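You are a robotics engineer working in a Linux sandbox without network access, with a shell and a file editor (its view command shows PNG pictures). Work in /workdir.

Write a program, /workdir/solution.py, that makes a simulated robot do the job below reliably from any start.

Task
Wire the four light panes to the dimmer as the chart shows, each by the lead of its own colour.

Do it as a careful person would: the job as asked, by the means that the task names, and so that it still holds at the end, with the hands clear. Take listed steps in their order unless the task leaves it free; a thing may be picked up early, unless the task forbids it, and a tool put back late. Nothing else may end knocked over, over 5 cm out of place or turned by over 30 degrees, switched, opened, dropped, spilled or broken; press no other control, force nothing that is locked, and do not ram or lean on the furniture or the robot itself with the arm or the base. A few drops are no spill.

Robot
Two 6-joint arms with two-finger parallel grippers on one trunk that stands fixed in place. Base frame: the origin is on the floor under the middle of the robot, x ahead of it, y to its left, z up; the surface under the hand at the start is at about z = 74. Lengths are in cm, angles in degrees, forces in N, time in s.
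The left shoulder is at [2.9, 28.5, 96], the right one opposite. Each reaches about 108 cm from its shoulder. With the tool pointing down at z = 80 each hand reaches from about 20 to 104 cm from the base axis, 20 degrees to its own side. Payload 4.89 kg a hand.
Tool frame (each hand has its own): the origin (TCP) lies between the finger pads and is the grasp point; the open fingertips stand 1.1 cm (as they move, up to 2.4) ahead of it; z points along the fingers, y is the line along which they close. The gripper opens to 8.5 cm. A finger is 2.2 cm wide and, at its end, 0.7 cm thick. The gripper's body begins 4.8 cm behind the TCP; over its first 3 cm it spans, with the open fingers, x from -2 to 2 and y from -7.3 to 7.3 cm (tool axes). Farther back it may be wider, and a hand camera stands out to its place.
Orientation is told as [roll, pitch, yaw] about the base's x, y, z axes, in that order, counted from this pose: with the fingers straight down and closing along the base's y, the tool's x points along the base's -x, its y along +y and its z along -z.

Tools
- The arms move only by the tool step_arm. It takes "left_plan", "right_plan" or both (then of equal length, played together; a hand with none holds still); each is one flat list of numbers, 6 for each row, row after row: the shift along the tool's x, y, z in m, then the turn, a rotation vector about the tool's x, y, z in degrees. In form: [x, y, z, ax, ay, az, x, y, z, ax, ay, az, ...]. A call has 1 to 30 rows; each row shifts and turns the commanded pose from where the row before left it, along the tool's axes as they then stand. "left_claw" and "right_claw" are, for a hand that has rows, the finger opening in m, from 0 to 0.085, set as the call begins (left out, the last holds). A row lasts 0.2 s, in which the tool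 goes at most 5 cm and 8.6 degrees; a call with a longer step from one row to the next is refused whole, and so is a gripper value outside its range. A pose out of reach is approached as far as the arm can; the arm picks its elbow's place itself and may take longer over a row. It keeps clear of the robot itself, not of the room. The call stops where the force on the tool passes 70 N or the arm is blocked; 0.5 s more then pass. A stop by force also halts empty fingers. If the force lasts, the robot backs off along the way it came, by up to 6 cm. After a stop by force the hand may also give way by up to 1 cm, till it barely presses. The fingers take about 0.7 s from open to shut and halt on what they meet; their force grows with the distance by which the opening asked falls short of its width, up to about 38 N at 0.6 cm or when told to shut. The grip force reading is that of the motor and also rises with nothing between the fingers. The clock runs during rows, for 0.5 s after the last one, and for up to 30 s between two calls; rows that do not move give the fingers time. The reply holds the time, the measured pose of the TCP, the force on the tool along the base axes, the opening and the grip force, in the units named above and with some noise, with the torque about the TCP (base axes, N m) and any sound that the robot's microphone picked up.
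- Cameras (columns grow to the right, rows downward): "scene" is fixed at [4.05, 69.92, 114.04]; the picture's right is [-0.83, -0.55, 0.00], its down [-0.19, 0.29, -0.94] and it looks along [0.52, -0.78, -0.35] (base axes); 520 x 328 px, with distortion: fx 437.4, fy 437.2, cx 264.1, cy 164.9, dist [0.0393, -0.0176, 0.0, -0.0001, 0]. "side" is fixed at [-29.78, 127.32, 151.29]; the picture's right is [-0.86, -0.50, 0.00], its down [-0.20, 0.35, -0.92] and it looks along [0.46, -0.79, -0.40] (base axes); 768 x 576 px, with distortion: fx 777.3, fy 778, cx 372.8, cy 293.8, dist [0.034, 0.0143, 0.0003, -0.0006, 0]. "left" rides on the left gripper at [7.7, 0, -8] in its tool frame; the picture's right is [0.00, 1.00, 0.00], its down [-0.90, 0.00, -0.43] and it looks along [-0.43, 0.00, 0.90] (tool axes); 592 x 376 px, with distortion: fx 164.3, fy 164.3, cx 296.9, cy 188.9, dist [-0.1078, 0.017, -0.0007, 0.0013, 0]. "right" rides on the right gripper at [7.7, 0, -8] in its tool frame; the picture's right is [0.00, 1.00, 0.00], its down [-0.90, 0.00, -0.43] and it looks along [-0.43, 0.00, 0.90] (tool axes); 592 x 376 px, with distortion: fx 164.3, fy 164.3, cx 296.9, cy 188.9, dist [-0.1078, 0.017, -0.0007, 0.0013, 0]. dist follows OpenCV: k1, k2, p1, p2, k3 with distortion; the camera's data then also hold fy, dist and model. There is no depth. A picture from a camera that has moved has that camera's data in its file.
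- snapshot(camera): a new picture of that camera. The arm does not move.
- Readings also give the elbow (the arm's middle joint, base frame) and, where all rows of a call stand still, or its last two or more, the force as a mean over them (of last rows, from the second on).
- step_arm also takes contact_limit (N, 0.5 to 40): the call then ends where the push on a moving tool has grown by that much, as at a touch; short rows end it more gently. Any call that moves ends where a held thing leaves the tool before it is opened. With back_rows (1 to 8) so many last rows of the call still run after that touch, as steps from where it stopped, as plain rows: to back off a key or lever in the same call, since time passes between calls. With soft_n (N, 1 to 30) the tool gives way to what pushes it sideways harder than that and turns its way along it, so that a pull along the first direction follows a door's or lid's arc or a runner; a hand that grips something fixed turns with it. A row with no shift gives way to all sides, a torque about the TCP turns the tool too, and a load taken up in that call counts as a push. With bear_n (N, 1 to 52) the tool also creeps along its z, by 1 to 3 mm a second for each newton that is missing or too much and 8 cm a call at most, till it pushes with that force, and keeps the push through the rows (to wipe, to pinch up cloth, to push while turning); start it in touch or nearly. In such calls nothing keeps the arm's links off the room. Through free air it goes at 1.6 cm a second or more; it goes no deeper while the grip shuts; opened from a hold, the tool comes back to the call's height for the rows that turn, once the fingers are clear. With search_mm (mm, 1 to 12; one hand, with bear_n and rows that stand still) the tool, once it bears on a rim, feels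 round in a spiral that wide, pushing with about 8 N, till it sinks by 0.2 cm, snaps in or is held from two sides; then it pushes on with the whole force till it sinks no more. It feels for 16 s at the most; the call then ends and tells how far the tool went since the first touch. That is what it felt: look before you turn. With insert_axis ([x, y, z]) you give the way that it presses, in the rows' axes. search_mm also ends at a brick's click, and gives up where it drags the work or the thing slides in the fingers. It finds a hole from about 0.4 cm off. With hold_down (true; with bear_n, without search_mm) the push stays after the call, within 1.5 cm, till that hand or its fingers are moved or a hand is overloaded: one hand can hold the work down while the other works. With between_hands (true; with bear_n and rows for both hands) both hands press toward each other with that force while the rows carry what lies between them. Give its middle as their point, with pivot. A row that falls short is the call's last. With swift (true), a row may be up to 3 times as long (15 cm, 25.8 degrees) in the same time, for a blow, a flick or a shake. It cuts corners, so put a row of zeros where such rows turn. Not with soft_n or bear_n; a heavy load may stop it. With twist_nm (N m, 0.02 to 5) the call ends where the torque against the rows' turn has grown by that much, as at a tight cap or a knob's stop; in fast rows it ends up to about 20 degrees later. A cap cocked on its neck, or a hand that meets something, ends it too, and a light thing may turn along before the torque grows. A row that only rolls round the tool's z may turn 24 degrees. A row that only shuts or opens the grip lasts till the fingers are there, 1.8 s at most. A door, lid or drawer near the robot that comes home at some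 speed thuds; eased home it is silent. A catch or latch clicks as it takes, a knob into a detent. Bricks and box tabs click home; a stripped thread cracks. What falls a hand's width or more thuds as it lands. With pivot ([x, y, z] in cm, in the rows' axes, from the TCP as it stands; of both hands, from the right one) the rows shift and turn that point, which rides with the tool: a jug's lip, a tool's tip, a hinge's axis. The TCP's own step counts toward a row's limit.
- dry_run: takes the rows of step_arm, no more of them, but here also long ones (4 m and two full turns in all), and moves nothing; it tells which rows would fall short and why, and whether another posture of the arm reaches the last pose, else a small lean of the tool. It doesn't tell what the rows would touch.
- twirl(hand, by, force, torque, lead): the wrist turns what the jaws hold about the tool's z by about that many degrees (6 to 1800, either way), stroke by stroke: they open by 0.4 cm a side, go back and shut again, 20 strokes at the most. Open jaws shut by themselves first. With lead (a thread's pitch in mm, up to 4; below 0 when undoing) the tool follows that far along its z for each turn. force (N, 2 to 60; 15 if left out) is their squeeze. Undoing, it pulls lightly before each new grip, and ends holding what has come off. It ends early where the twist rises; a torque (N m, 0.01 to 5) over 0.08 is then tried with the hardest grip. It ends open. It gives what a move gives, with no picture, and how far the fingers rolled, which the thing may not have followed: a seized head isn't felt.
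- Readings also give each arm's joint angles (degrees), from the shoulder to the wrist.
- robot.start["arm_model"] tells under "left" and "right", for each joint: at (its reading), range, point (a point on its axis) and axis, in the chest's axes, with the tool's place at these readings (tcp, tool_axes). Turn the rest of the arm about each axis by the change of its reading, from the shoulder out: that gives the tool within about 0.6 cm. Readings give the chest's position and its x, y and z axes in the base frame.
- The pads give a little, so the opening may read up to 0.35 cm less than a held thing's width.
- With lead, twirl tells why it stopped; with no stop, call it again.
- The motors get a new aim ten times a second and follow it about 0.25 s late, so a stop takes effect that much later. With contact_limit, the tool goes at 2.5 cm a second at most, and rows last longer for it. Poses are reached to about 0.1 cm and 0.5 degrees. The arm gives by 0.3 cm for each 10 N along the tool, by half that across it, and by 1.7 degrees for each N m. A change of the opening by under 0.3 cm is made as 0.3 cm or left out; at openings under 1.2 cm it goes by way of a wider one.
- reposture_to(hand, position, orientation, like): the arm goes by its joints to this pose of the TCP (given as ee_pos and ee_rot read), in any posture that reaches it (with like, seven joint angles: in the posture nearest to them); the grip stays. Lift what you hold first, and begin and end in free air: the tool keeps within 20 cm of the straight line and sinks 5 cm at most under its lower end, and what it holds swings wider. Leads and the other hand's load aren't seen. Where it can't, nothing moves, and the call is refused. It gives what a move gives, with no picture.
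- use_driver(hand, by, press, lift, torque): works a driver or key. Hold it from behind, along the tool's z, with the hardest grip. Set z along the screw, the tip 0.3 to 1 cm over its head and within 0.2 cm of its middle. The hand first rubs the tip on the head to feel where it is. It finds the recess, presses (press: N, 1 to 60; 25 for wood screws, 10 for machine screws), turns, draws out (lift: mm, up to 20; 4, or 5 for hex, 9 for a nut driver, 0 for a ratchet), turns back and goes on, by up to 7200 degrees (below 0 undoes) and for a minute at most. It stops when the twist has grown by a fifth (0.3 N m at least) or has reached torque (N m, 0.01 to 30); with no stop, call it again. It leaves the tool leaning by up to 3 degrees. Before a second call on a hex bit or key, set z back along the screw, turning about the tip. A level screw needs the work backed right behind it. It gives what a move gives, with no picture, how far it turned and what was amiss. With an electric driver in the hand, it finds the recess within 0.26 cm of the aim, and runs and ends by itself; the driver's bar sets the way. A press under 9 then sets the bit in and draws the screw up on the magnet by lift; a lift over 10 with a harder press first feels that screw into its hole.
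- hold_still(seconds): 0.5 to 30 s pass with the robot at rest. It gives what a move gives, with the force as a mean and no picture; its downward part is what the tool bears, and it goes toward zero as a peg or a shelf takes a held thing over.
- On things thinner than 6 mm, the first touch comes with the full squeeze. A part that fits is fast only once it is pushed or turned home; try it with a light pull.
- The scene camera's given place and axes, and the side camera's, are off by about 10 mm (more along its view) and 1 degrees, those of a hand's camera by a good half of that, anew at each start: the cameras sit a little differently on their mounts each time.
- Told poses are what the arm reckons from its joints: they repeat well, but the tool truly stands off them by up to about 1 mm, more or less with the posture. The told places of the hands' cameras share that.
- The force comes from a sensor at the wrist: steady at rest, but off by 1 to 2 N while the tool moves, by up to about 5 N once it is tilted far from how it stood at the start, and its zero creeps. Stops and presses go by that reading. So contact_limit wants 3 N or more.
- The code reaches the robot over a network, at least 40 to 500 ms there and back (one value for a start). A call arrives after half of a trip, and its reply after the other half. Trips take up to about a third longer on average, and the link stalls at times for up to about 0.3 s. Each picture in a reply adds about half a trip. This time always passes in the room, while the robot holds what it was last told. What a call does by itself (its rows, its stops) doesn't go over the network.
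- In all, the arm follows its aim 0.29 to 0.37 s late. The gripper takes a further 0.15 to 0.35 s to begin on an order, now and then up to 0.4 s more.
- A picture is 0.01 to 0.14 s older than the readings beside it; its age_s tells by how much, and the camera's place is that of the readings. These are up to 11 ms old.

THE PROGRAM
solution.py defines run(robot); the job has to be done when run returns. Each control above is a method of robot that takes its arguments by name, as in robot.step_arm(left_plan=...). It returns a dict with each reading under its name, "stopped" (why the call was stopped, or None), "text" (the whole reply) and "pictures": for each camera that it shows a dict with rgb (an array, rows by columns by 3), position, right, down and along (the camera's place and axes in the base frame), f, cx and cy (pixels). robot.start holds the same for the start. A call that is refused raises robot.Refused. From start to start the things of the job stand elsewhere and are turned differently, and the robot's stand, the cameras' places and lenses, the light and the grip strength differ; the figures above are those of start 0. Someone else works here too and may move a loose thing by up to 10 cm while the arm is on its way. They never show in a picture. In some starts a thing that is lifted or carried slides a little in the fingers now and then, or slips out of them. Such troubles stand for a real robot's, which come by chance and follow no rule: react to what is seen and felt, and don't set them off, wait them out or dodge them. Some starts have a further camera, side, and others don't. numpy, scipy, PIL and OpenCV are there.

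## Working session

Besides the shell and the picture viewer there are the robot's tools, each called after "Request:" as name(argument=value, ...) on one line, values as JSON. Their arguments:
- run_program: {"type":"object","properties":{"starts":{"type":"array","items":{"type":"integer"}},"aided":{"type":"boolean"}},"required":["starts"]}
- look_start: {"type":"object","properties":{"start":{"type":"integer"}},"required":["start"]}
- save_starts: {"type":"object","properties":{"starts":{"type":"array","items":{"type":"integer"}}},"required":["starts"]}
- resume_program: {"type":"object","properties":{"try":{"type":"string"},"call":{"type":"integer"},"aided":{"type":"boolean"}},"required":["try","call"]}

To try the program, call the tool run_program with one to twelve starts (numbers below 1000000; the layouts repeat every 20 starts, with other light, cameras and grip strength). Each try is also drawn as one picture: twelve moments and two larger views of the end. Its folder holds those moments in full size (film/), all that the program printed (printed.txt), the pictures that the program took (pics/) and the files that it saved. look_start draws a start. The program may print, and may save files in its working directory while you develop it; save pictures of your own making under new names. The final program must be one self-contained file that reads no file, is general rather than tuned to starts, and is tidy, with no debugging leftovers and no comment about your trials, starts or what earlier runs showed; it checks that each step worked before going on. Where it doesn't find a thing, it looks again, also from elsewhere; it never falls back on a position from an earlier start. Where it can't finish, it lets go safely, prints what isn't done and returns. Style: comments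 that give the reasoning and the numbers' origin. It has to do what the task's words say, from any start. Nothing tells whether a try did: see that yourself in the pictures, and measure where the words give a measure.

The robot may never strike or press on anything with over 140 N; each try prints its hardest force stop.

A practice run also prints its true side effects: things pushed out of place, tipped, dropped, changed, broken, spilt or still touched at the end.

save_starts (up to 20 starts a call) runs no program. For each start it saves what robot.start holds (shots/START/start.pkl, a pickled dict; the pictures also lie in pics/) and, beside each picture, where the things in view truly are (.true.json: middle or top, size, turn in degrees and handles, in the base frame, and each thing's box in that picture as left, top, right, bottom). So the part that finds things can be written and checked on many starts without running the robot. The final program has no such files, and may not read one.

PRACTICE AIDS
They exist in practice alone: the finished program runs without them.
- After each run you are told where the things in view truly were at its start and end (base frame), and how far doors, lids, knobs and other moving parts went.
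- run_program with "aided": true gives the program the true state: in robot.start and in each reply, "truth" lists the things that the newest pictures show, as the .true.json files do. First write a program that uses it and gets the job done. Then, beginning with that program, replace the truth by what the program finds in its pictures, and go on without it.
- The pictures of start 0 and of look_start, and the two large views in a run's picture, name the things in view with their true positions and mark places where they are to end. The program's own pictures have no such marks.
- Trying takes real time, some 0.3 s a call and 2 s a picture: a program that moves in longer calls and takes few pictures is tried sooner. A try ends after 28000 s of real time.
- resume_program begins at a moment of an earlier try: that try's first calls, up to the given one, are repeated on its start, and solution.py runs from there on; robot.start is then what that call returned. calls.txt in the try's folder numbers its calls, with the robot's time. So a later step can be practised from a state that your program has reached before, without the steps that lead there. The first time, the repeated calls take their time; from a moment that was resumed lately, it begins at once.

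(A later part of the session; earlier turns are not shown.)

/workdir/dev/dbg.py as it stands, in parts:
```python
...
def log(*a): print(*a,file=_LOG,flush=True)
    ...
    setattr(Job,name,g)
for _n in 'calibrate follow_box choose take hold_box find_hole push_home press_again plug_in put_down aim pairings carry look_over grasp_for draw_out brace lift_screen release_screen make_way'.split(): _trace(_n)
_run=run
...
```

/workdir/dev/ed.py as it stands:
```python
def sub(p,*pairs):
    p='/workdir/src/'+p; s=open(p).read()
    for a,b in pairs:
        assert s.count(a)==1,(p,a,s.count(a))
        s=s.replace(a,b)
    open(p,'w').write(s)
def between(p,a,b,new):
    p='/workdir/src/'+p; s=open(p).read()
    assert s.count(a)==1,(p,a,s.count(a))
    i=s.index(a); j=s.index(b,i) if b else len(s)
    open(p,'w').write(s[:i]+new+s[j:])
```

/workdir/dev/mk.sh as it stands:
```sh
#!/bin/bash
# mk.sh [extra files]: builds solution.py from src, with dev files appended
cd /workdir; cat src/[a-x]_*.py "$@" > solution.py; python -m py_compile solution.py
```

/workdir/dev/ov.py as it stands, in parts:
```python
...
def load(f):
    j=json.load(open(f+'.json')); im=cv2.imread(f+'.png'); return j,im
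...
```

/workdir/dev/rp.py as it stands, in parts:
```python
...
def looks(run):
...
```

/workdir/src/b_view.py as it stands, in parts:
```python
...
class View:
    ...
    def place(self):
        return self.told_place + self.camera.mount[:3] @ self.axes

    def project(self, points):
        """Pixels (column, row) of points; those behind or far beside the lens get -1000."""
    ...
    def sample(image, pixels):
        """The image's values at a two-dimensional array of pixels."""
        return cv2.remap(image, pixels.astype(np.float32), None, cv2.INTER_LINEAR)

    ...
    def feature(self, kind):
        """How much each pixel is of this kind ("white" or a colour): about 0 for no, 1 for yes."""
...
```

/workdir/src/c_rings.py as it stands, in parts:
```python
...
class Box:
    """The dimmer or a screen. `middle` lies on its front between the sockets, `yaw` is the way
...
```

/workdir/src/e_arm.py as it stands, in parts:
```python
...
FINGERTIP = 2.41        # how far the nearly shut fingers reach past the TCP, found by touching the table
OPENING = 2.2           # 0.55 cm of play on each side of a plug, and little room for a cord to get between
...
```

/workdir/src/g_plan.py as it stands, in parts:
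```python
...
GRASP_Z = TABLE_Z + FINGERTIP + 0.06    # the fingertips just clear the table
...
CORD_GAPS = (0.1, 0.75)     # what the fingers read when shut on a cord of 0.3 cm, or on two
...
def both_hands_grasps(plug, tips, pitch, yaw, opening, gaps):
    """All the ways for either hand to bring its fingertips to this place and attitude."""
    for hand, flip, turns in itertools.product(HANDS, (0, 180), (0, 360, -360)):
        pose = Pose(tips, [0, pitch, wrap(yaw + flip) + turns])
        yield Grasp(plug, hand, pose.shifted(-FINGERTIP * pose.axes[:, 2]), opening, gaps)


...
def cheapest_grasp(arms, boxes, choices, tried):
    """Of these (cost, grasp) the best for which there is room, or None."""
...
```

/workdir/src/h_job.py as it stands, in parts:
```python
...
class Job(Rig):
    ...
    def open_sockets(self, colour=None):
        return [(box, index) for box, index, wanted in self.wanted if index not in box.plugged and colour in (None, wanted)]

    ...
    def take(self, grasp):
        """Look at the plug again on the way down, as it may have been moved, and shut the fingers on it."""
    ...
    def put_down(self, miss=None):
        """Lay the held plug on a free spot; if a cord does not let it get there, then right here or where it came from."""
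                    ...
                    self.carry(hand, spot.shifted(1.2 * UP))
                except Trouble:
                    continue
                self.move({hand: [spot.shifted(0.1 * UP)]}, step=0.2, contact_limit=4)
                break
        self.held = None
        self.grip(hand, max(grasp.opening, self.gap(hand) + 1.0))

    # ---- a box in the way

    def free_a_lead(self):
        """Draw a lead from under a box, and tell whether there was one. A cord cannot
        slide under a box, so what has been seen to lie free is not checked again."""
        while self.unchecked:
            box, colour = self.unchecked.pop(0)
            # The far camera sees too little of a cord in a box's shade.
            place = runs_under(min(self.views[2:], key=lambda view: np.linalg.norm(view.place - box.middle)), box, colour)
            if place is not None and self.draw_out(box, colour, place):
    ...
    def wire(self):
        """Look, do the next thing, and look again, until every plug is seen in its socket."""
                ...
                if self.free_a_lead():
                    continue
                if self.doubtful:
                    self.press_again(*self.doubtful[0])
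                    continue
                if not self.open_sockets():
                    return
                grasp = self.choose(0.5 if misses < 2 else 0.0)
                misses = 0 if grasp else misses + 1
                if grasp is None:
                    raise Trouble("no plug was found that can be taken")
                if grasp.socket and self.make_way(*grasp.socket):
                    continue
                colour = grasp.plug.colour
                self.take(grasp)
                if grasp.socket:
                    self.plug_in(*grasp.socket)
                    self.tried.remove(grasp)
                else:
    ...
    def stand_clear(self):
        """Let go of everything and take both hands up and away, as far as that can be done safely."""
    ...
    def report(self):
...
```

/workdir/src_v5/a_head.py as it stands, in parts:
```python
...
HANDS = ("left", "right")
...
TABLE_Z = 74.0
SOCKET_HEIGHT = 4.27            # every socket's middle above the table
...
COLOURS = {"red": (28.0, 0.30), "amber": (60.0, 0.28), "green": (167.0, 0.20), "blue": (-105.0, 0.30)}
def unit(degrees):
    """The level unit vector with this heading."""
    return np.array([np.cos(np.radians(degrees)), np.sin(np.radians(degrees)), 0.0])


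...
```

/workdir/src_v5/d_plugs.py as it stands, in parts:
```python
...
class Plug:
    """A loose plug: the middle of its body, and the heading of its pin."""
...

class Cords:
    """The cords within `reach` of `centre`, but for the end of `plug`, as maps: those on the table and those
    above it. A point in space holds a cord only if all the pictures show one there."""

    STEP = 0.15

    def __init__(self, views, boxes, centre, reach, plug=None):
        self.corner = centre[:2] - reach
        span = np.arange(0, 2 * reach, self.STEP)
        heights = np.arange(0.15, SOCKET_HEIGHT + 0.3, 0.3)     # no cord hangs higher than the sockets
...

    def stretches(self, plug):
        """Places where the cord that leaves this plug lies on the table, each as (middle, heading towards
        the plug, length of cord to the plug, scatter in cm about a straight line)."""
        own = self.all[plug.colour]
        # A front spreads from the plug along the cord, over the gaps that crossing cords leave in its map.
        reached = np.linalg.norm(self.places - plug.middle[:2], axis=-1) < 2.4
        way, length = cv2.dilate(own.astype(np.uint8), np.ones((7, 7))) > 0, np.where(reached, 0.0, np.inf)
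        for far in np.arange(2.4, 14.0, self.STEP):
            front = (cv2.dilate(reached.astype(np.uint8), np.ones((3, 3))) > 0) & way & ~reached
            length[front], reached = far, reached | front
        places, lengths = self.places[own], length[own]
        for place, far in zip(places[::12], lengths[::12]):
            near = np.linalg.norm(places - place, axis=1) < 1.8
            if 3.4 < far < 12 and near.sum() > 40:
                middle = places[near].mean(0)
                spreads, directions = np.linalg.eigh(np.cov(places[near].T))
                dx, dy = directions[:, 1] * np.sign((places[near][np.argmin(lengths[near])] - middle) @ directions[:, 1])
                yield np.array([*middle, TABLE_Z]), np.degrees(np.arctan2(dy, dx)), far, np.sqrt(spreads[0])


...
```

```bash
cd /workdir; for r in 031_start54 031_start74 031_start94 031_start114; do echo == $r; grep -n "choose\|TROUBLE\|draw_out\|make_way" runs/$r/log.txt | cut -c1-150 | head -19; done
```

```text
== 031_start54
49:> draw_out (Box(red [55.69,-23.53,78.30] 4.2 []) green [55.5,-26.8,74.2])
67:< draw_out True 
90:< choose Grasp(left red [50.11,1.31] h-81 s0.96 to=('red', 0) [50.07,1.56,76.47] [0,0,-81] o2.2) 
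154:< choose Grasp(left red [56.60,1.25] h8 s0.98 to=('white', 0) [56.36,1.22,76.47] [0,0,8] o2.2) 
215:< choose Grasp(left amber [40.62,1.33] h-90 s0.95 to=None [40.62,2.33,76.47] [0,0,-90] o2.2) 
245:< choose Grasp(right amber [40.82,6.92] h-104 s0.96 to=('green', 1) [40.88,7.16,76.47] [0,0,-104] o2.2) 
309:< choose Grasp(left amber [35.77,1.27] h-92 s0.87 to=None [35.74,0.17,76.47] [0,0,88] o2.2) 
339:< choose Grasp(right amber [33.91,-2.80] h-93 s0.97 to=None [33.96,-1.80,76.47] [0,0,-68] o2.8) 
369:< choose Grasp(right amber [34.17,5.17] h-74 s0.98 to=('white', 3) [34.10,5.41,76.47] [0,0,-74] o2.2) 
429:< choose Grasp(right blue [37.58,-15.12] h86 s0.98 to=('red', 1) [37.56,-15.37,76.47] [0,0,86] o2.2) 
491:< choose Grasp(left green [33.82,-10.94] h-158 s0.97 to=('green', 0) [34.05,-10.84,76.47] [0,0,-158] o2.2) 
553:< choose Grasp(right blue [32.82,-14.84] h87 s0.97 to=('white', 2) [32.80,-15.09,76.47] [0,0,87] o2.2) 
611:< choose None 
626:< choose None 
641:< choose None 
657:< choose Grasp(left green [52.71,22.95] h-112 s0.40 to=None [54.00,26.15,76.47] [0,0,68] o2.2 CORD) 
681:< choose None 
696:< choose None 
711:< choose None 
== 031_start74
49:> draw_out (Box(red [55.70,-23.47,78.31] 4.3 []) green [55.5,-25.8,74.2])
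67:< draw_out True 
90:< choose Grasp(left red [50.15,1.46] h-81 s0.96 to=('red', 0) [50.11,1.70,76.47] [0,0,-81] o2.2) 
155:< choose Grasp(left red [57.65,0.86] h-4 s0.97 to=None [56.65,0.94,76.77] [0,0,-4] o2.2) 
186:< choose Grasp(left red [49.57,5.00] h-2 s0.97 to=('white', 0) [49.32,5.00,76.47] [0,0,-2] o2.2) 
245:< choose Grasp(left amber [40.58,1.49] h-91 s0.83 to=None [40.67,5.39,76.47] [0,0,89] o2.2 CORD) 
273:< choose Grasp(right amber [46.81,9.41] h-92 s0.95 to=('green', 1) [46.81,9.66,76.47] [0,0,-92] o2.2) 
337:< choose Grasp(left amber [35.79,1.39] h-89 s0.87 to=None [35.70,5.44,76.47] [0,0,-89] o2.2 CORD) 
365:< choose Grasp(right amber [31.91,7.37] h-90 s0.97 to=('white', 3) [31.91,7.62,76.47] [0,0,-90] o2.2) 
427:< choose Grasp(right blue [37.57,-15.03] h86 s0.97 to=('red', 1) [37.55,-15.28,76.47] [0,0,86] o2.2) 
490:< choose Grasp(left green [34.83,-11.21] h-178 s0.97 to=('green', 0) [35.08,-11.21,76.47] [0,0,-178] o2.2) 
552:< choose Grasp(right blue [32.84,-14.69] h86 s0.97 to=('white', 2) [32.82,-14.94,76.47] [0,0,86] o2.2) 
611:< choose None 
626:< choose None 
642:< choose Grasp(left green [43.22,25.60] h-167 s0.34 to=None [46.73,26.39,76.47] [0,0,13] o2.2 CORD) 
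652:! TROUBLE in carry : a cord holds the hand back
669:< choose None 
684:< choose None 
700:< choose Grasp(left green [39.68,23.71] h-159 s0.46 to=None [42.90,24.95,76.47] [0,0,21] o2.2 CORD) 
== 031_start94
49:> draw_out (Box(red [55.79,-23.47,78.31] 4.4 []) green [55.5,-25.6,74.2])
67:< draw_out True 
90:< choose Grasp(left red [50.17,1.43] h-81 s0.96 to=('red', 0) [50.13,1.68,76.47] [0,0,-81] o2.2) 
157:< choose Grasp(left red [56.47,1.34] h4 s0.97 to=('white', 0) [56.22,1.32,76.47] [0,0,4] o2.2) 
219:< choose Grasp(left amber [40.66,1.37] h-90 s0.96 to=None [40.66,2.37,76.47] [0,0,-90] o2.2) 
249:< choose Grasp(right amber [40.77,6.90] h-105 s0.96 to=('green', 1) [40.83,7.14,76.47] [0,0,-105] o2.2) 
311:< choose Grasp(left amber [35.66,1.46] h-91 s0.87 to=None [35.76,5.96,76.47] [0,0,89] o2.2 CORD) 
339:< choose Grasp(right amber [41.85,7.36] h-93 s0.97 to=('white', 3) [41.86,7.61,76.47] [0,0,-93] o2.2) 
399:< choose Grasp(right blue [37.63,-15.03] h86 s0.98 to=('red', 1) [37.61,-15.28,76.47] [0,0,86] o2.2) 
460:< choose Grasp(left green [34.62,-10.83] h-168 s0.98 to=('green', 0) [34.86,-10.78,76.47] [0,0,-168] o2.2) 
523:< choose Grasp(right blue [32.85,-14.72] h87 s0.97 to=('white', 2) [32.84,-14.97,76.47] [0,0,87] o2.2) 
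581:< choose None 
596:< choose None 
612:< choose Grasp(left green [38.49,22.71] h-160 s0.39 to=None [42.01,24.00,76.47] [0,0,20] o2.2 CORD) 
622:! TROUBLE in carry : a cord holds the hand back
639:< choose None 
654:< choose None 
670:< choose Grasp(left green [38.40,23.05] h-160 s0.38 to=None [44.04,25.10,76.47] [0,0,20] o2.2 CORD) 
680:! TROUBLE in carry : a cord holds the hand back
== 031_start114
49:> draw_out (Box(red [55.71,-23.60,78.32] 4.2 []) green [55.5,-25.6,74.2])
67:< draw_out True 
85:> draw_out (Box(red [55.83,-23.72,78.30] 4.0 []) green [54.9,-16.6,74.2])
103:< draw_out True 
126:< choose Grasp(left red [50.12,1.31] h-81 s0.96 to=None [49.96,2.30,76.77] [0,0,-81] o2.2) 
158:< choose Grasp(left red [55.03,1.96] h-82 s0.96 to=None [54.58,2.66,76.70] [0,-20,-58] o2.8) 
189:< choose Grasp(left red [45.91,-3.88] h-78 s0.97 to=('red', 0) [45.86,-3.64,76.47] [0,0,-78] o2.2) 
256:< choose Grasp(left red [50.91,11.49] h15 s0.97 to=('white', 0) [50.67,11.42,76.47] [0,0,15] o2.2) 
319:< choose Grasp(left amber [38.61,0.68] h-74 s0.90 to=None [37.65,3.99,76.47] [0,0,-74] o2.2 CORD) 
347:< choose Grasp(right amber [47.74,8.82] h-33 s0.97 to=('green', 1) [47.53,8.96,76.47] [0,0,-33] o2.2) 
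409:< choose Grasp(left amber [40.49,1.43] h-92 s0.94 to=None [40.46,0.33,76.47] [0,0,64] o2.8) 
421:! TROUBLE in carry : a cord holds the hand back
442:< choose Grasp(left amber [41.22,1.38] h-110 s0.90 to=None [42.61,5.18,76.47] [0,0,70] o2.2 CORD) 
470:< choose Grasp(right amber [37.15,9.00] h-110 s0.98 to=('white', 3) [37.23,9.24,76.47] [0,0,-110] o2.2) 
530:< choose Grasp(left green [45.01,8.06] h105 s0.84 to=None [44.72,9.12,76.47] [0,0,-75] o2.2) 
542:! TROUBLE in carry : a cord holds the hand back
559:> draw_out (Box(red [56.35,-23.99,78.29] 4.8 [0]) green [55.3,-16.2,74.2])
578:< draw_out True 
599:< choose Grasp(right green [45.21,7.90] h112 s0.81 to=None [44.79,8.91,76.47] [0,0,-68] o2.2) 
```

```bash
cd /workdir; cat > dev/t27.py <<'E'
import pickle,sys,numpy as np
for run in sys.argv[2:]:
    print('==',run); last=None
    for vs,bs,truth in pickle.load(open(f'/workdir/runs/{run}/looks.pkl','rb')):
        P=sorted({tuple(np.round(c,0).astype(int).tolist()) for n,c in truth if n==sys.argv[1]+' plug'})
        if P!=last: print(vs[0][1],P)
        last=P
E
python dev/t27.py green 031_start54 031_start74 031_start94 031_start114
```

```text
== 031_start54
37 [(43, -12, 74), (47, -10, 74)]
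62 [(33, 8, 75), (35, -10, 75)]
107 [(33, 8, 75), (34, -11, 75)]
168 [(33, 3, 75), (34, -11, 75)]
232 [(30, -1, 75), (34, -11, 75)]
250 [(30, 9, 75), (34, -11, 75)]
293 [(30, 4, 75), (34, -11, 75)]
384 [(25, 8, 70), (59, 29, 78)]
== 031_start74
37 [(43, -12, 74), (47, -10, 74)]
62 [(33, 8, 75), (35, -11, 75)]
108 [(32, 3, 75), (34, -11, 75)]
184 [(32, 2, 75), (34, -11, 75)]
247 [(32, -1, 75), (34, -11, 75)]
384 [(25, 23, 54), (60, 29, 78)]
468 [(26, 24, 55), (59, 29, 78)]
507 [(26, 24, 55), (59, 28, 78)]
585 [(26, 24, 54), (59, 28, 78)]
625 [(26, 24, 54), (58, 28, 78)]
== 031_start94
37 [(43, -12, 74), (47, -10, 74)]
62 [(33, 8, 75), (35, -11, 75)]
172 [(33, 3, 75), (34, -11, 75)]
233 [(32, 0, 75), (34, -11, 75)]
367 [(25, 20, 55), (59, 29, 78)]
450 [(26, 22, 56), (59, 29, 78)]
489 [(26, 23, 55), (59, 29, 78)]
528 [(26, 23, 55), (59, 28, 78)]
681 [(26, 23, 55), (58, 28, 78)]
720 [(26, 23, 54), (58, 28, 78)]
== 031_start114
37 [(43, -12, 74), (47, -10, 74)]
62 [(39, -10, 75), (45, 8, 75)]
87 [(33, -4, 74), (45, 8, 75)]
106 [(33, -4, 75), (45, 8, 75)]
172 [(34, -3, 75), (45, 8, 75)]
217 [(37, -2, 75), (41, 5, 75)]
234 [(33, -4, 75), (41, 5, 75)]
298 [(33, -4, 75), (45, 8, 75)]
378 [(33, -4, 75), (45, 8, 74)]
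404 [(33, 14, 74), (45, 8, 75)]
422 [(33, 14, 75), (41, 12, 74)]
465 [(33, 14, 75), (59, 2, 78)]
510 [(59, 2, 78), (60, 29, 78)]
```

```bash
cd /workdir; python - <<'E'
import cv2,numpy as np,sys,re,glob,os
def pics(run,calls):
    fs=[f for f in sorted(glob.glob(f'/workdir/runs/{run}/pics/*.png'),key=lambda f:int(os.path.basename(f).split('_')[0])) if not os.path.basename(f).startswith('000') and ('left' in f or 'right' in f)]
    cs=[int(m.group(1)) for m in re.finditer(r'#(\d+) snap',open(f'/workdir/runs/{run}/log.txt').read())]
    out=[]
    for c in calls:
        k=int(np.argmin(np.abs(np.array(cs)-c))); im=cv2.resize(cv2.imread(fs[k])[:260],None,fx=1.3,fy=1.3); cv2.putText(im,f'{run} #{cs[k]}',(3,14),0,.5,(0,255,255),1); out.append(im)
    return out
T=pics('031_start74',[66,343,344,388,389,403])
cv2.imwrite('/tmp/a.png',np.vstack([np.hstack(T[i:i+2]) for i in range(0,len(T),2)]))
E
grep -n "look_over" -A9 runs/031_start74/log.txt | grep snap | awk '{print $2,$4}' | tr '\n' ' ' | cut -c1-900; ls runs/031_start74/film
```

```text
#37 left #38 right #62 left #63 right #108 left #109 right #126 left #127 right #167 left #168 right #184 left #185 right #230 left #231 right #247 left #248 right #292 left #293 right #338 left #339 right #384 left #385 right #429 left #430 right #439 left #440 right #449 left #450 right #468 left #469 right #478 left #479 right #488 left #489 right #507 left #508 right #517 left #518 right #527 left #528 right #546 left #547 right #556 left #557 right #566 left #567 right #585 left #586 right #595 left #596 right #605 left #606 right #625 left #626 right #635 left #636 right #645 left #646 right #664 left #665 right #674 left #675 right #684 left #685 right #703 left #704 right #713 left #714 right #723 left #724 right #742 left #743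 right #752 left #753 right #762 left #763 right #778 left #779 right #788 left #789 right #798 left #799 right #817 left #818 right #827 left #828 right #
00_0s.png
01_56s.png
02_97s.png
03_179s.png
04_293s.png
05_416s.png
06_652s.png
07_846s.png
08_1050s.png
09_1297s.png
10_1521s.png
11_1815s.png
```

View /tmp/a.png

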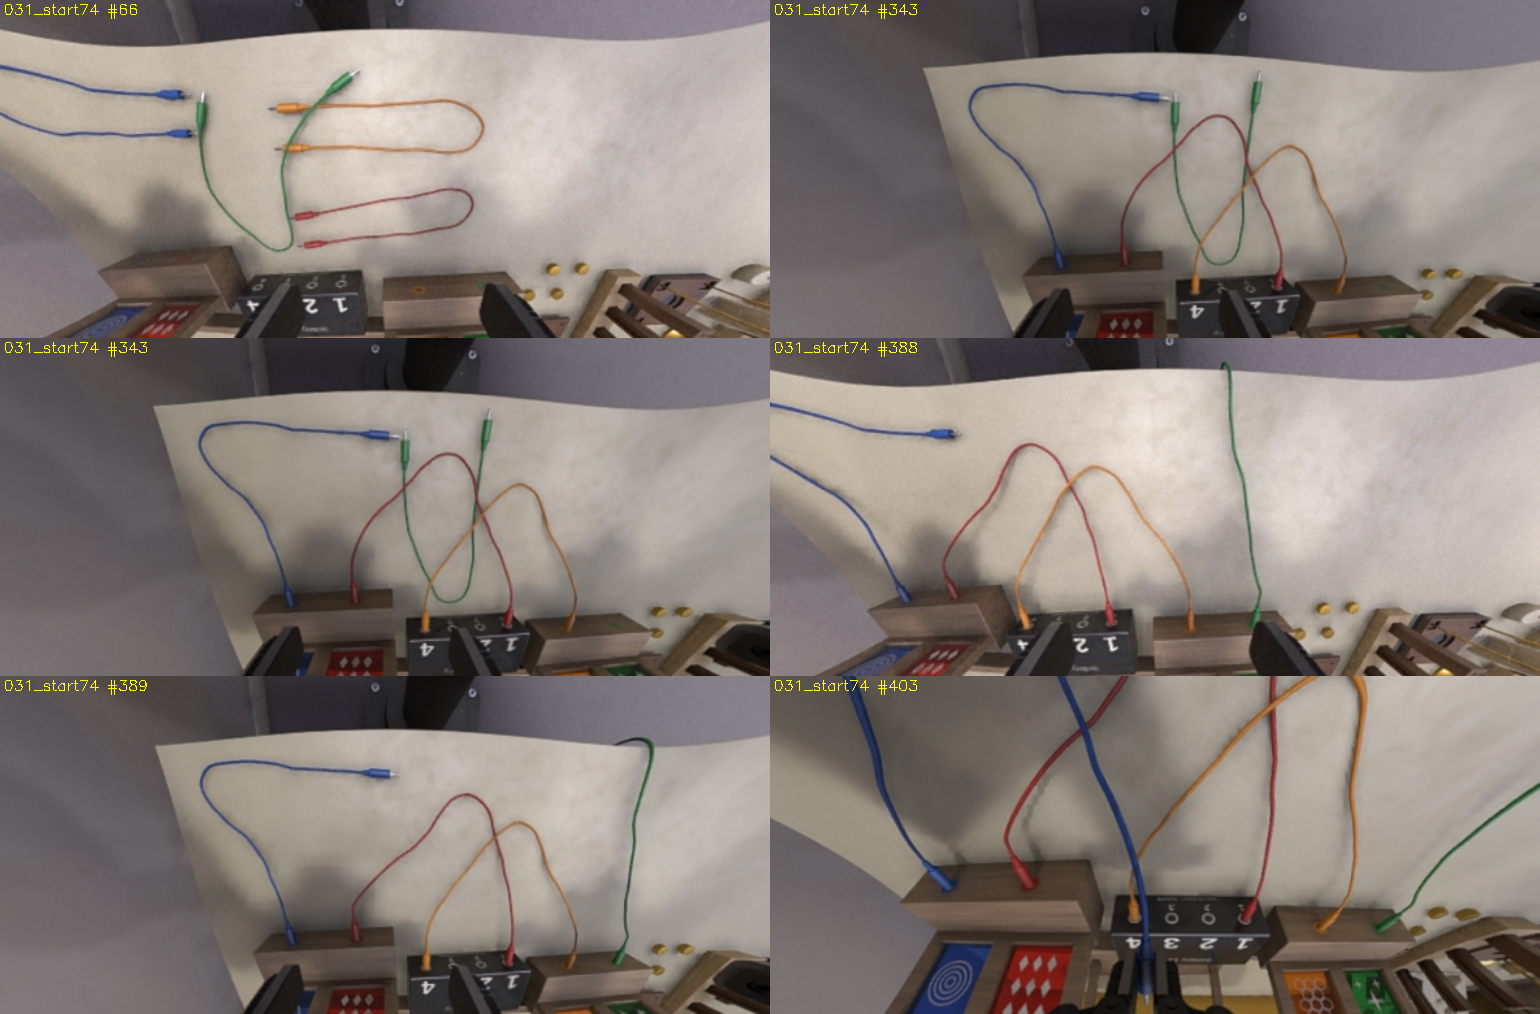

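```bash
cd /workdir; cat dev/w5.py; sed -n 425,445p runs/031_start74/calls.txt | cut -c1-120; grep -n "#42[6-9] \|#43[0-9] " runs/031_start74/log.txt | cut -c1-140
```

```text
def run(robot):
    import re
    st=robot.start; spy=_Spy(robot); J=Job(spy)
    case=min(CASES,key=lambda c:abs(c[0]-st['t'])); _,(k,m,y),index=case
    J.boxes=[Box(k,m,y)]; box=J.boxes[0]; hand=plugging_hand(box,index); J.holder=other_hand(hand)
    J.held=Grasp(Plug('red',np.zeros(3),0,1),hand,J.pose(hand))
    mv=J.move
    def move(*a,**k):
        r=mv(*a,**k)
        if J.held: log('     depth %.2f'%J.depth(box))
        return r
    J.move=move
    try: J.push_home(box,index)
    except Trouble as e: print(e)
    print(re.sub(r' t\d+/\d+| g1\S+|, .insert_axis.*\]|\n(?=     depth)','',open('log.txt').read()))
W,R,G=('white',)*4,('red','blue'),('green','amber')
CASES=[(902,(W,[56.49,0.06,78.26],0.0),3),(1109,(W,[56.56,0.06,78.26],0.6),3)]
425 893.2 s step_arm
426 895.1 s step_arm
427 897.9 s step_arm
428 900.4 s step_arm
429 900.5 s snapshot
430 900.6 s snapshot
431 905.3 s step_arm
432 907.6 s step_arm
433 907.7 s snapshot
434 907.8 s snapshot
435 911.7 s step_arm
436 914.7 s step_arm
437 917.9 s step_arm
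438 921.0 s step_arm
439 921.1 s snapshot
440 921.2 s snapshot
441 925.4 s step_arm
442 927.8 s step_arm
443 927.9 s snapshot
444 928.0 s snapshot
445 932.2 s step_arm
598:  #426 t895/930 R 1r [55.27,-3.75,84.77] [11.9,-2.3,3.1] F[-0.2,1.0,-0.2] g2.24  
600:  #427 t898/931 R 10r [44.14,-14.23,91.05] [0.2,-39.8,-0.1] F[0.5,-0.3,0.0] g8.48 {'right_claw': 0.085} 
601:  #428 t900/932 L 9r [44.17,13.88,91.00] [-0.4,-40.1,0.1] F[0.5,-0.2,-2.2] g8.52 {'left_claw': 0.085} 
602:  #429 snap left
603:  #430 snap right
607:  #431 t905/937 R 8r [46.95,-14.27,98.00] [-0.1,-0.5,0.1] F[-0.8,0.7,-0.7] g8.48 {'right_claw': 0.085} 
608:  #432 t908/938 L 8r [46.98,13.78,97.96] [0.3,0.1,-0.1] F[-0.1,-0.3,-1.1] g8.52 {'left_claw': 0.085} 
609:  #433 snap left
610:  #434 snap right
612:  #435 t912/943 L 11r [35.88,37.97,117.91] [-0.1,0.0,0.2] F[0.0,-0.1,-0.2] g2.24 {'left_claw': 0.022} 
613:  #436 t915/944 R 11r [36.12,-38.05,118.05] [0.0,0.2,0.2] F[-0.2,1.5,0.3] g2.16 {'right_claw': 0.022} 
615:  #437 t918/945 R 12r [44.17,-14.25,91.04] [0.0,-39.7,0.0] F[-0.1,-0.4,0.0] g8.52 {'right_claw': 0.085} 
616:  #438 t921/946 L 12r [44.24,13.76,91.03] [0.0,-40.0,-0.2] F[0.6,0.0,-1.9] g8.52 {'left_claw': 0.085} 
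617:  #439 snap left
```

```bash
cd /workdir; PYTHONPATH=dev python - <<'E'
from ed import sub, between
sub('d_plugs.py',
("""    def stretches(self, plug):
""","""    def near_end(self, colour):
        \"\"\"A stand-in for a plug where a cord of this colour comes nearest to the robot on the table, or None.\"\"\"
        # A cord fills a fifth of a 3 cm square round it, half of that at its end; specks fill less, a patch of colour more.
        share = cv2.blur(self.low[colour].astype(np.float32), (20, 20))
        places = self.places[self.low[colour] & (share > 0.08) & (share < 0.35)]
        return Plug(colour, np.array([*min(places, key=lambda place: place[0]), TABLE_Z]), 180.0, 0.0) if len(places) else None

    def stretches(self, plug):
"""))
E
cat > dev/t28.py <<'E'
exec(open('/workdir/dev/rp.py').read())
for run in sys.argv[2:]:
    L=list(looks(run))
    for views,boxes,truth in L:
        if views[0].call in eval(sys.argv[1]) or views is L[-1][0]:
            t=time.time(); C=Cords(views,boxes,np.array([35,boxes[0].middle[1],74]),36.0); dt=time.time()-t
            E={c:C.near_end(c) for c in COLOURS}
            print(run,views[0].call,{c:np.round(e.middle[:2],1).tolist() if e else None for c,e in E.items()},round(dt,1))
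            img=np.full((*C.places.shape[:2],3),255,np.uint8)
            for c,col in zip(COLOURS,((0,0,255),(0,160,255),(0,160,0),(255,0,0))): img[C.low[c]]=col
            cv2.imwrite(f'/tmp/c_{run}.png',img[::-1,::-1])
E
python dev/t28.py "[429]" 031_start54 031_start74 031_start94 031_start49 031_start45 031_start43; python -c "
import cv2,numpy as np
T=[cv2.imread(f'/tmp/c_031_start{k}.png') for k in (54,74,94,49,45,43)]
cv2.imwrite('/tmp/a.png',np.vstack([np.hstack(T[:3]),np.hstack(T[3:])]))"
```

```text
031_start54 695 {'red': [34.8, -5.6], 'amber': [39.4, 9.3], 'green': [27.0, 8.4], 'blue': [21.5, -2.0]} 6.4
031_start74 429 {'red': [35.0, -3.5], 'amber': [38.2, 5.0], 'green': [26.9, 21.4], 'blue': [22.6, -15.4]} 6.2
031_start74 863 {'red': [34.8, -3.5], 'amber': [37.6, 4.7], 'green': [26.6, 22.0], 'blue': [35.8, -14.8]} 5.2
031_start94 845 {'red': [35.0, -4.7], 'amber': [37.7, 4.6], 'green': [26.8, 21.1], 'blue': [16.7, 33.1]} 5.4
031_start49 432 {'red': [31.1, -5.6], 'amber': [32.2, 5.4], 'green': [32.9, 14.8], 'blue': [31.8, -15.8]} 5.6
031_start45 575 {'red': [32.6, -5.4], 'amber': [31.6, 2.7], 'green': [37.7, 8.1], 'blue': [21.6, 32.4]} 6.1
031_start43 526 {'red': [31.4, -6.1], 'amber': [45.4, 8.6], 'green': [33.2, 13.5], 'blue': [31.8, -16.6]} 5.9
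```

View /tmp/a.png

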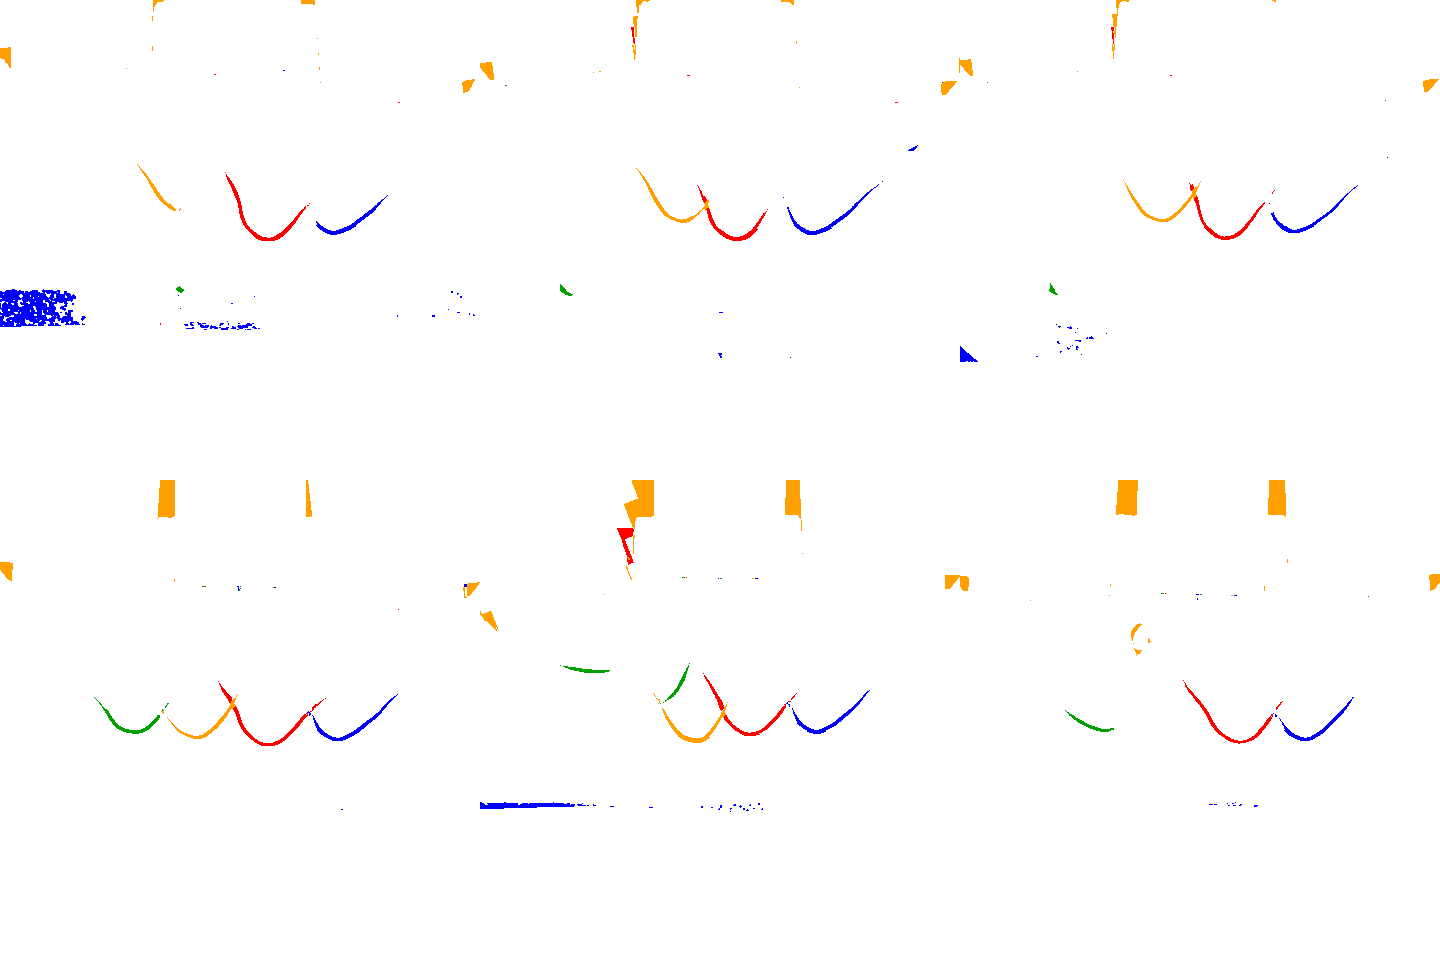

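```bash
cd /workdir; PYTHONPATH=dev python - <<'E'
from ed import sub, between
between('d_plugs.py','    def near_end(','    def stretches(','')
sub('d_plugs.py',
("""class Cords:
""","""def runs_off(views, colour, x):
    \"\"\"Where a cord of this colour passes this x on its way towards the robot, as (place on the table, heading), or None.
    Straight pieces of 4 cm are tried; a taut cord may run a little above the table.\"\"\"
    y, z = (grid.ravel() for grid in np.meshgrid(np.arange(-48.0, 48.0, 0.1), np.arange(0.15, 2.6, 0.2)))
    middles = np.stack([np.full_like(y, x), y, TABLE_Z + z], -1)
    best = (0.3, None)      # a cord gives over 0.45 in both pictures, anything else under 0.2
    for heading in range(120, 241, 5):
        points = middles[:, None] + np.arange(-2.0, 2.1, 0.5)[:, None] * unit(heading)
        seen = np.min([view.sample(view.feature(colour), view.project(points)).mean(1) for view in views], axis=0)
        if seen.max() > best[0]:
            best = (seen.max(), (np.array([x, y[seen.argmax()], TABLE_Z]), heading))
    return best[1]


class Cords:
"""))
E
cat > dev/t28.py <<'E'
exec(open('/workdir/dev/rp.py').read())
def ro(views, colour, x):
    y, z = (grid.ravel() for grid in np.meshgrid(np.arange(-48.0, 48.0, 0.1), np.arange(0.15, 2.6, 0.2)))
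    middles = np.stack([np.full_like(y, x), y, TABLE_Z + z], -1)
    best = (0.0, None)
    for heading in range(120, 241, 5):
        points = middles[:, None] + np.arange(-2.0, 2.1, 0.5)[:, None] * unit(heading)
        seen = np.min([view.sample(view.feature(colour), view.project(points)).mean(1) for view in views], axis=0)
        if seen.max() > best[0]:
            best = (round(float(seen.max()),2), round(float(y[seen.argmax()]),1), round(float(z[seen.argmax()]),1), heading)
    return best
for run in sys.argv[1:]:
    L=list(looks(run))
    near=min(c[0] for _,_,T in L for n,c in T if 'plug' in n and 74<c[2]<75)
    for views,boxes,truth in L[-5:] if run[-2:] in('54','74','94') else L[-1:]:
        t=time.time(); print(run,views[0].call,round(near,1),{c:ro(views[2:],c,near+1) for c in COLOURS},round(time.time()-t,1))
E
python dev/t28.py 031_start54 031_start74 031_start94 031_start49 031_start45 031_start43 031_start52 031_start47
```

```text
031_start54 655 29.6 {'red': (0.03, -41.2, 1.7, 130), 'amber': (0.04, -39.9, 2.5, 120), 'green': (0.4, 8.5, 1.5, 180), 'blue': (0.04, -46.5, 0.1, 195)} 1.8
031_start54 665 29.6 {'red': (0.02, -31.3, 0.8, 240), 'amber': (0.04, -32.7, 0.3, 120), 'green': (0.26, 8.4, 1.7, 180), 'blue': (0.04, 34.0, 0.1, 240)} 1.8
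031_start54 675 29.6 {'red': (0.02, -34.8, 1.7, 240), 'amber': (0.04, -36.3, 1.1, 120), 'green': (0.37, 8.5, 1.5, 180), 'blue': (0.03, 32.9, 0.5, 160)} 1.9
031_start54 685 29.6 {'red': (0.05, -39.6, 2.5, 190), 'amber': (0.06, -38.4, 2.5, 225), 'green': (0.38, 8.4, 1.5, 180), 'blue': (0.11, -46.7, 2.1, 155)} 1.8
031_start54 695 29.6 {'red': (0.02, -31.3, 0.5, 130), 'amber': (0.02, -31.7, 0.3, 240), 'green': (0.28, 8.5, 1.5, 180), 'blue': (0.03, 22.4, 2.5, 190)} 1.6
031_start74 817 31.5 {'red': (0.04, -27.9, 2.1, 120), 'amber': (0.07, -32.3, 0.1, 120), 'green': (0.52, 22.0, 2.3, 180), 'blue': (0.04, 32.9, 1.9, 240)} 1.4
031_start74 827 31.5 {'red': (0.05, -39.0, 0.1, 200), 'amber': (0.08, -32.1, 0.5, 140), 'green': (0.4, 21.8, 2.5, 175), 'blue': (0.08, -46.8, 0.1, 155)} 1.3
031_start74 837 31.5 {'red': (0.02, -26.7, 0.1, 240), 'amber': (0.04, -26.4, 0.3, 220), 'green': (0.44, 21.9, 2.3, 180), 'blue': (0.04, 31.7, 0.1, 240)} 1.4
031_start74 853 31.5 {'red': (0.04, -31.8, 0.3, 120), 'amber': (0.07, -33.0, 0.9, 120), 'green': (0.55, 22.0, 2.3, 180), 'blue': (0.05, 34.8, 1.1, 210)} 1.4
031_start74 863 31.5 {'red': (0.05, -39.6, 0.1, 220), 'amber': (0.08, -33.0, 0.5, 120), 'green': (0.43, 21.9, 2.5, 180), 'blue': (0.07, -46.2, 0.1, 170)} 1.3
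031_start94 799 32.3 {'red': (0.05, -4.5, 0.5, 190), 'amber': (0.03, -35.6, 0.8, 240), 'green': (0.33, 20.4, 2.3, 185), 'blue': (0.05, 12.2, 1.7, 185)} 1.4
031_start94 809 32.3 {'red': (0.06, -5.2, 2.5, 220), 'amber': (0.07, -38.9, 1.9, 120), 'green': (0.24, 20.4, 2.3, 185), 'blue': (0.12, -47.8, 1.5, 165)} 1.4
031_start94 819 32.3 {'red': (0.06, -3.3, 0.1, 175), 'amber': (0.02, -26.2, 2.5, 235), 'green': (0.29, 20.4, 2.3, 185), 'blue': (0.03, 30.0, 0.5, 180)} 1.3
031_start94 835 32.3 {'red': (0.05, -3.2, 0.1, 165), 'amber': (0.03, -27.8, 2.5, 240), 'green': (0.31, 20.5, 2.3, 185), 'blue': (0.05, 13.3, 0.1, 120)} 1.4
031_start94 845 32.3 {'red': (0.07, -2.8, 2.3, 145), 'amber': (0.07, -39.2, 1.1, 160), 'green': (0.26, 20.5, 2.3, 185), 'blue': (0.12, -47.9, 1.5, 135)} 1.4
031_start49 432 26.9 {'red': (0.03, -31.9, 1.5, 120), 'amber': (0.04, -31.2, 0.3, 240), 'green': (0.02, 12.7, 2.5, 120), 'blue': (0.03, 31.8, 1.7, 240)} 1.2
031_start45 575 25.8 {'red': (0.02, -32.2, 0.1, 240), 'amber': (0.04, -32.3, 0.1, 160), 'green': (0.01, 13.6, 0.1, 240), 'blue': (0.03, 31.1, 0.3, 190)} 1.3
031_start43 526 31.0 {'red': (0.4, -4.8, 0.1, 240), 'amber': (0.06, -34.8, 0.9, 210), 'green': (0.09, 14.0, 0.1, 220), 'blue': (0.34, -16.6, 0.1, 120)} 1.4
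031_start52 523 26.3 {'red': (0.03, -27.6, 0.1, 240), 'amber': (0.06, -30.6, 0.1, 130), 'green': (0.02, 12.8, 0.1, 240), 'blue': (0.04, 31.8, 0.1, 225)} 1.3
031_start47 482 23.2 {'red': (0.02, -31.5, 0.1, 120), 'amber': (0.03, -31.0, 0.3, 120), 'green': (0.01, -20.1, 0.3, 240), 'blue': (0.09, 20.5, 2.5, 230)} 1.4
```

```bash
cd /workdir; PYTHONPATH=dev python - <<'E'
from ed import sub, between
between('d_plugs.py','def runs_off(','class Cords:','''def runs_off(views, colour, x):
    """Where a cord of this colour passes this x on its way towards the robot, as (place, heading), or None.
    Straight pieces of 4 cm are tried, also above the table: a cord arches before it bends over an edge."""
    y, z = (grid.ravel() for grid in np.meshgrid(np.arange(-48.0, 48.0, 0.1), np.arange(0.15, SOCKET_HEIGHT, 0.2)))
    middles = np.stack([np.full_like(y, x), y, TABLE_Z + z], -1)
    best = (0.18, None)     # a cord gives over 0.24 in both pictures, anything else under 0.12
    for heading in range(120, 241, 5):
        points = middles[:, None] + np.arange(-2.0, 2.1, 0.5)[:, None] * unit(heading)
        seen = np.min([view.sample(view.feature(colour), view.project(points)).mean(1) for view in views], axis=0)
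        if seen.max() > best[0]:
            best = (seen.max(), (middles[seen.argmax()], heading))
    return best[1]


''')
sub('h_job.py',
("""    # ---- a box in the way
""","""    def haul_in(self, colour):
        \"\"\"A plug that is nowhere on the table may hang over its near edge: draw it up by the cord. Tells whether it did.\"\"\"
        found = runs_off(self.views[2:], colour, self.nearest + 1)
        if found is None:
            return False
        place, heading = found
        tips = np.array([*place[:2], max(GRASP_Z - FINGERTIP, place[2] - 1.5)])       # the cord in the middle of the pads
        unseen = Plug(colour, place + 4 * unit(heading), heading, 0.0)
        choices = [(0.0, grasp) for grasp in both_hands_grasps(unseen, tips, 0, heading, 2 * OPENING, CORD_GAPS)]
        grasp = cheapest_grasp(self.arms, self.boxes, choices, self.tried)
        if grasp:
            self.take(grasp)
            self.put_down(lambda spot: -2 * spot[0])
        return bool(grasp)

    # ---- a box in the way
"""),
("""                misses = 0 if grasp else misses + 1
                if grasp is None:
""","""                if grasp is None and any(self.haul_in(lead) for lead in COLOURS if self.open_sockets(lead)):
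                    continue
                misses = 0 if grasp else misses + 1
                if grasp is None:
"""))
E
cat > dev/mkw7.py <<'E'
# mkw7.py run:call ... -> dev/w7.py, a resume harness with the job's state at these calls
import sys,pickle,re,numpy as np
C=[]
for a in sys.argv[1:]:
    run,call=a.split(':'); call=int(call)
    L=pickle.load(open(f'/workdir/runs/{run}/looks.pkl','rb'))
    k=min(range(len(L)),key=lambda k:abs(L[k][0][0][1]-call)); vs,bs,_=L[k]
    t=float([l for l in open(f'/workdir/runs/{run}/calls.txt') if l.split()[0]==str(call)][0].split()[1])
    near=min(c[0] for _,_,T in L[:k+1] for n,c in T if 'plug' in n and 74<c[2]<75)
    C.append((t,[(v[2].tolist(),v[3].tolist()) for v in vs[:2]],[(b[0],b[1].tolist(),float(b[2]),b[3]) for b in bs],near))
open('/workdir/dev/w7.py','w').write(f'''
CASES={C!r}
def _run(robot):
    J=Job(robot)
    _,cams,bs,J.nearest=min(CASES,key=lambda c:abs(c[0]-robot.start['t']))
    for h,(m,w) in zip(HANDS,cams): J.cameras[h].mount[:]=m; J.cameras[h].white=np.array(w,np.float32)
    for k,m,y,p in bs: J.boxes.append(Box(k,m,y)); J.boxes[-1].plugged=p
    J.wanted=[(J.boxes[0],i,c) for i,c in enumerate(('red','green','blue','amber'))]+[(b,i,c) for b in J.boxes[1:] for i,c in enumerate(b.kinds)]
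    try: J.wire()
    except Trouble as t: print('Giving up:',t)
    J.stand_clear(); J.report()
''')
E
sed -i "s/release_screen make_way'/release_screen make_way haul_in'/" dev/dbg.py
grep -n "look_over" -A1 runs/031_start54/log.txt | grep "#" | awk '{print $2}' | tr '\n' ' '; echo;  grep -n "look_over" -A1 runs/031_start94/log.txt | grep "#" | awk '{print $2}' | tr '\n' ' '
```

```text
#35 #60 #105 #148 #166 #212 #230 #248 #291 #336 #382 #426 #436 #446 #456 #473 #483 #493 #503 #513 #523 #533 #543 #553 #563 #573 #583 #593 #603 #613 #623 #633 #643 #653 #663 #673 #683 #693 
#35 #60 #108 #152 #170 #214 #231 #274 #318 #365 #409 #419 #429 #448 #458 #468 #487 #497 #507 #526 #536 #546 #562 #572 #582 #601 #611 #621 #640 #650 #660 #679 #689 #699 #718 #728 #738 #757 #767 #777 #797 #807 #817 #833 #843 
```

```bash
cd /workdir; python dev/mkw7.py 031_start74:426 031_start54:425 031_start94:408; dev/mk.sh dev/dbg.py dev/w7.py; cut -c1-60 dev/w7.py | head -3; for a in 74:426 54:425 94:408; do grep "^${a#*:} " runs/031_start${a%:*}/calls.txt; done
```

```text
CASES=[(895.1, [([-0.2135124025615315, 0.4938810962322346, 1
def _run(robot):
426 895.1 s step_arm
425 952.2 s step_arm
408 989.8 s step_arm
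```

Request:
resume_program(try="031_start74", call=426, aided=true)

```text
start 74: the program ran to its end; ended at 1052 s after 73 calls; force stops 0; side effects: none; picture: runs/032_start74/film.png
truly, at the start (base frame, cm): green lead middle [50.9, -23.6, 74.2]; green plug middle [42.8, -11.5, 74.5], turned 71.0 degrees; green plug middle [47.2, -9.5, 74.5], turned 27.0 degrees; amber lead middle [38.3, 15.4, 74.2]; amber plug middle [35.7, 1.1, 74.5], turned 12.0 degrees; amber plug middle [40.5, 1.0, 74.5], turned 4.0 degrees; red lead middle [50.5, 15.6, 74.2]; red plug middle [50.1, 1.1, 74.5], turned 27.0 degrees; red plug middle [54.9, 1.7, 74.5], turned 14.0 degrees; blue lead middle [34.0, -28.9, 74.2]; blue plug middle [32.8, -14.4, 74.5], turned 147.0 degrees; blue plug middle [37.6, -14.8, 74.5], turned -1.0 degrees; red and blue screen middle [60.3, -23.2, 84.0], turned -86.0 degrees; green and amber screen middle [65.3, 23.9, 83.9], turned -88.0 degrees; wiring chart middle [82.0, -3.5, 91.3], turned -84.0 degrees; dimmer middle [64.7, 0.0, 77.3], turned -87.0 degrees
truly, at the end (base frame, cm): green lead middle [49.6, 15.2, 77.4]; green plug middle [59.4, 28.7, 78.2], turned -86.0 degrees; green plug middle [58.8, 2.0, 78.2], turned -86.0 degrees; amber lead middle [47.0, 5.4, 75.7]; amber plug middle [59.4, -7.2, 78.2], turned 94.0 degrees; amber plug middle [59.9, 18.5, 78.2], turned 122.0 degrees; red lead middle [44.0, -4.0, 75.7]; red plug middle [54.2, -18.3, 78.2], turned 105.0 degrees; red plug middle [58.5, 6.6, 78.2], turned 95.0 degrees; blue lead middle [44.4, -15.0, 75.9]; blue plug middle [59.2, -2.6, 78.2], turned 89.0 degrees; blue plug middle [54.9, -28.4, 78.2], turned -84.0 degrees
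All four panes are wired as the chart shows.
calls 73 real 132
```

Request:
resume_program(try="031_start54", call=425, aided=true)

```text
start 54: the program ran to its end; ended at 1204 s after 112 calls; force stops 0; side effects: none; picture: runs/033_start54/film.png
truly, at the start (base frame, cm): green lead middle [50.9, -23.6, 74.2]; green plug middle [42.8, -11.5, 74.5], turned 71.0 degrees; green plug middle [47.2, -9.5, 74.5], turned 27.0 degrees; amber lead middle [38.3, 15.4, 74.2]; amber plug middle [35.7, 1.1, 74.5], turned 12.0 degrees; amber plug middle [40.5, 1.0, 74.5], turned 4.0 degrees; red lead middle [50.5, 15.6, 74.2]; red plug middle [50.1, 1.1, 74.5], turned 27.0 degrees; red plug middle [54.9, 1.7, 74.5], turned 14.0 degrees; blue lead middle [34.0, -28.9, 74.2]; blue plug middle [32.8, -14.4, 74.5], turned 147.0 degrees; blue plug middle [37.6, -14.8, 74.5], turned -1.0 degrees; red and blue screen middle [60.3, -23.2, 84.0], turned -86.0 degrees; dimmer middle [64.7, 0.0, 77.3], turned -87.0 degrees; green and amber screen middle [65.3, 23.9, 83.9], turned -88.0 degrees; wiring chart middle [82.0, -3.5, 91.3], turned -84.0 degrees
truly, at the end (base frame, cm): green lead middle [50.6, 13.1, 78.0]; green plug middle [59.3, 28.7, 78.2], turned 72.0 degrees; green plug middle [58.9, 2.0, 78.2], turned -87.0 degrees; amber lead middle [49.3, 9.3, 76.8]; amber plug middle [59.4, -7.2, 78.2], turned 97.0 degrees; amber plug middle [59.9, 18.5, 78.2], turned -97.0 degrees; red lead middle [43.9, -5.2, 75.6]; red plug middle [54.2, -18.5, 78.2], turned 98.0 degrees; red plug middle [58.6, 6.6, 78.2], turned 95.0 degrees; blue lead middle [44.5, -15.1, 76.0]; blue plug middle [59.1, -2.6, 78.2], turned 92.0 degrees; blue plug middle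 [55.0, -28.7, 78.2], turned 78.0 degrees
All four panes are wired as the chart shows.
calls 112 real 229
```

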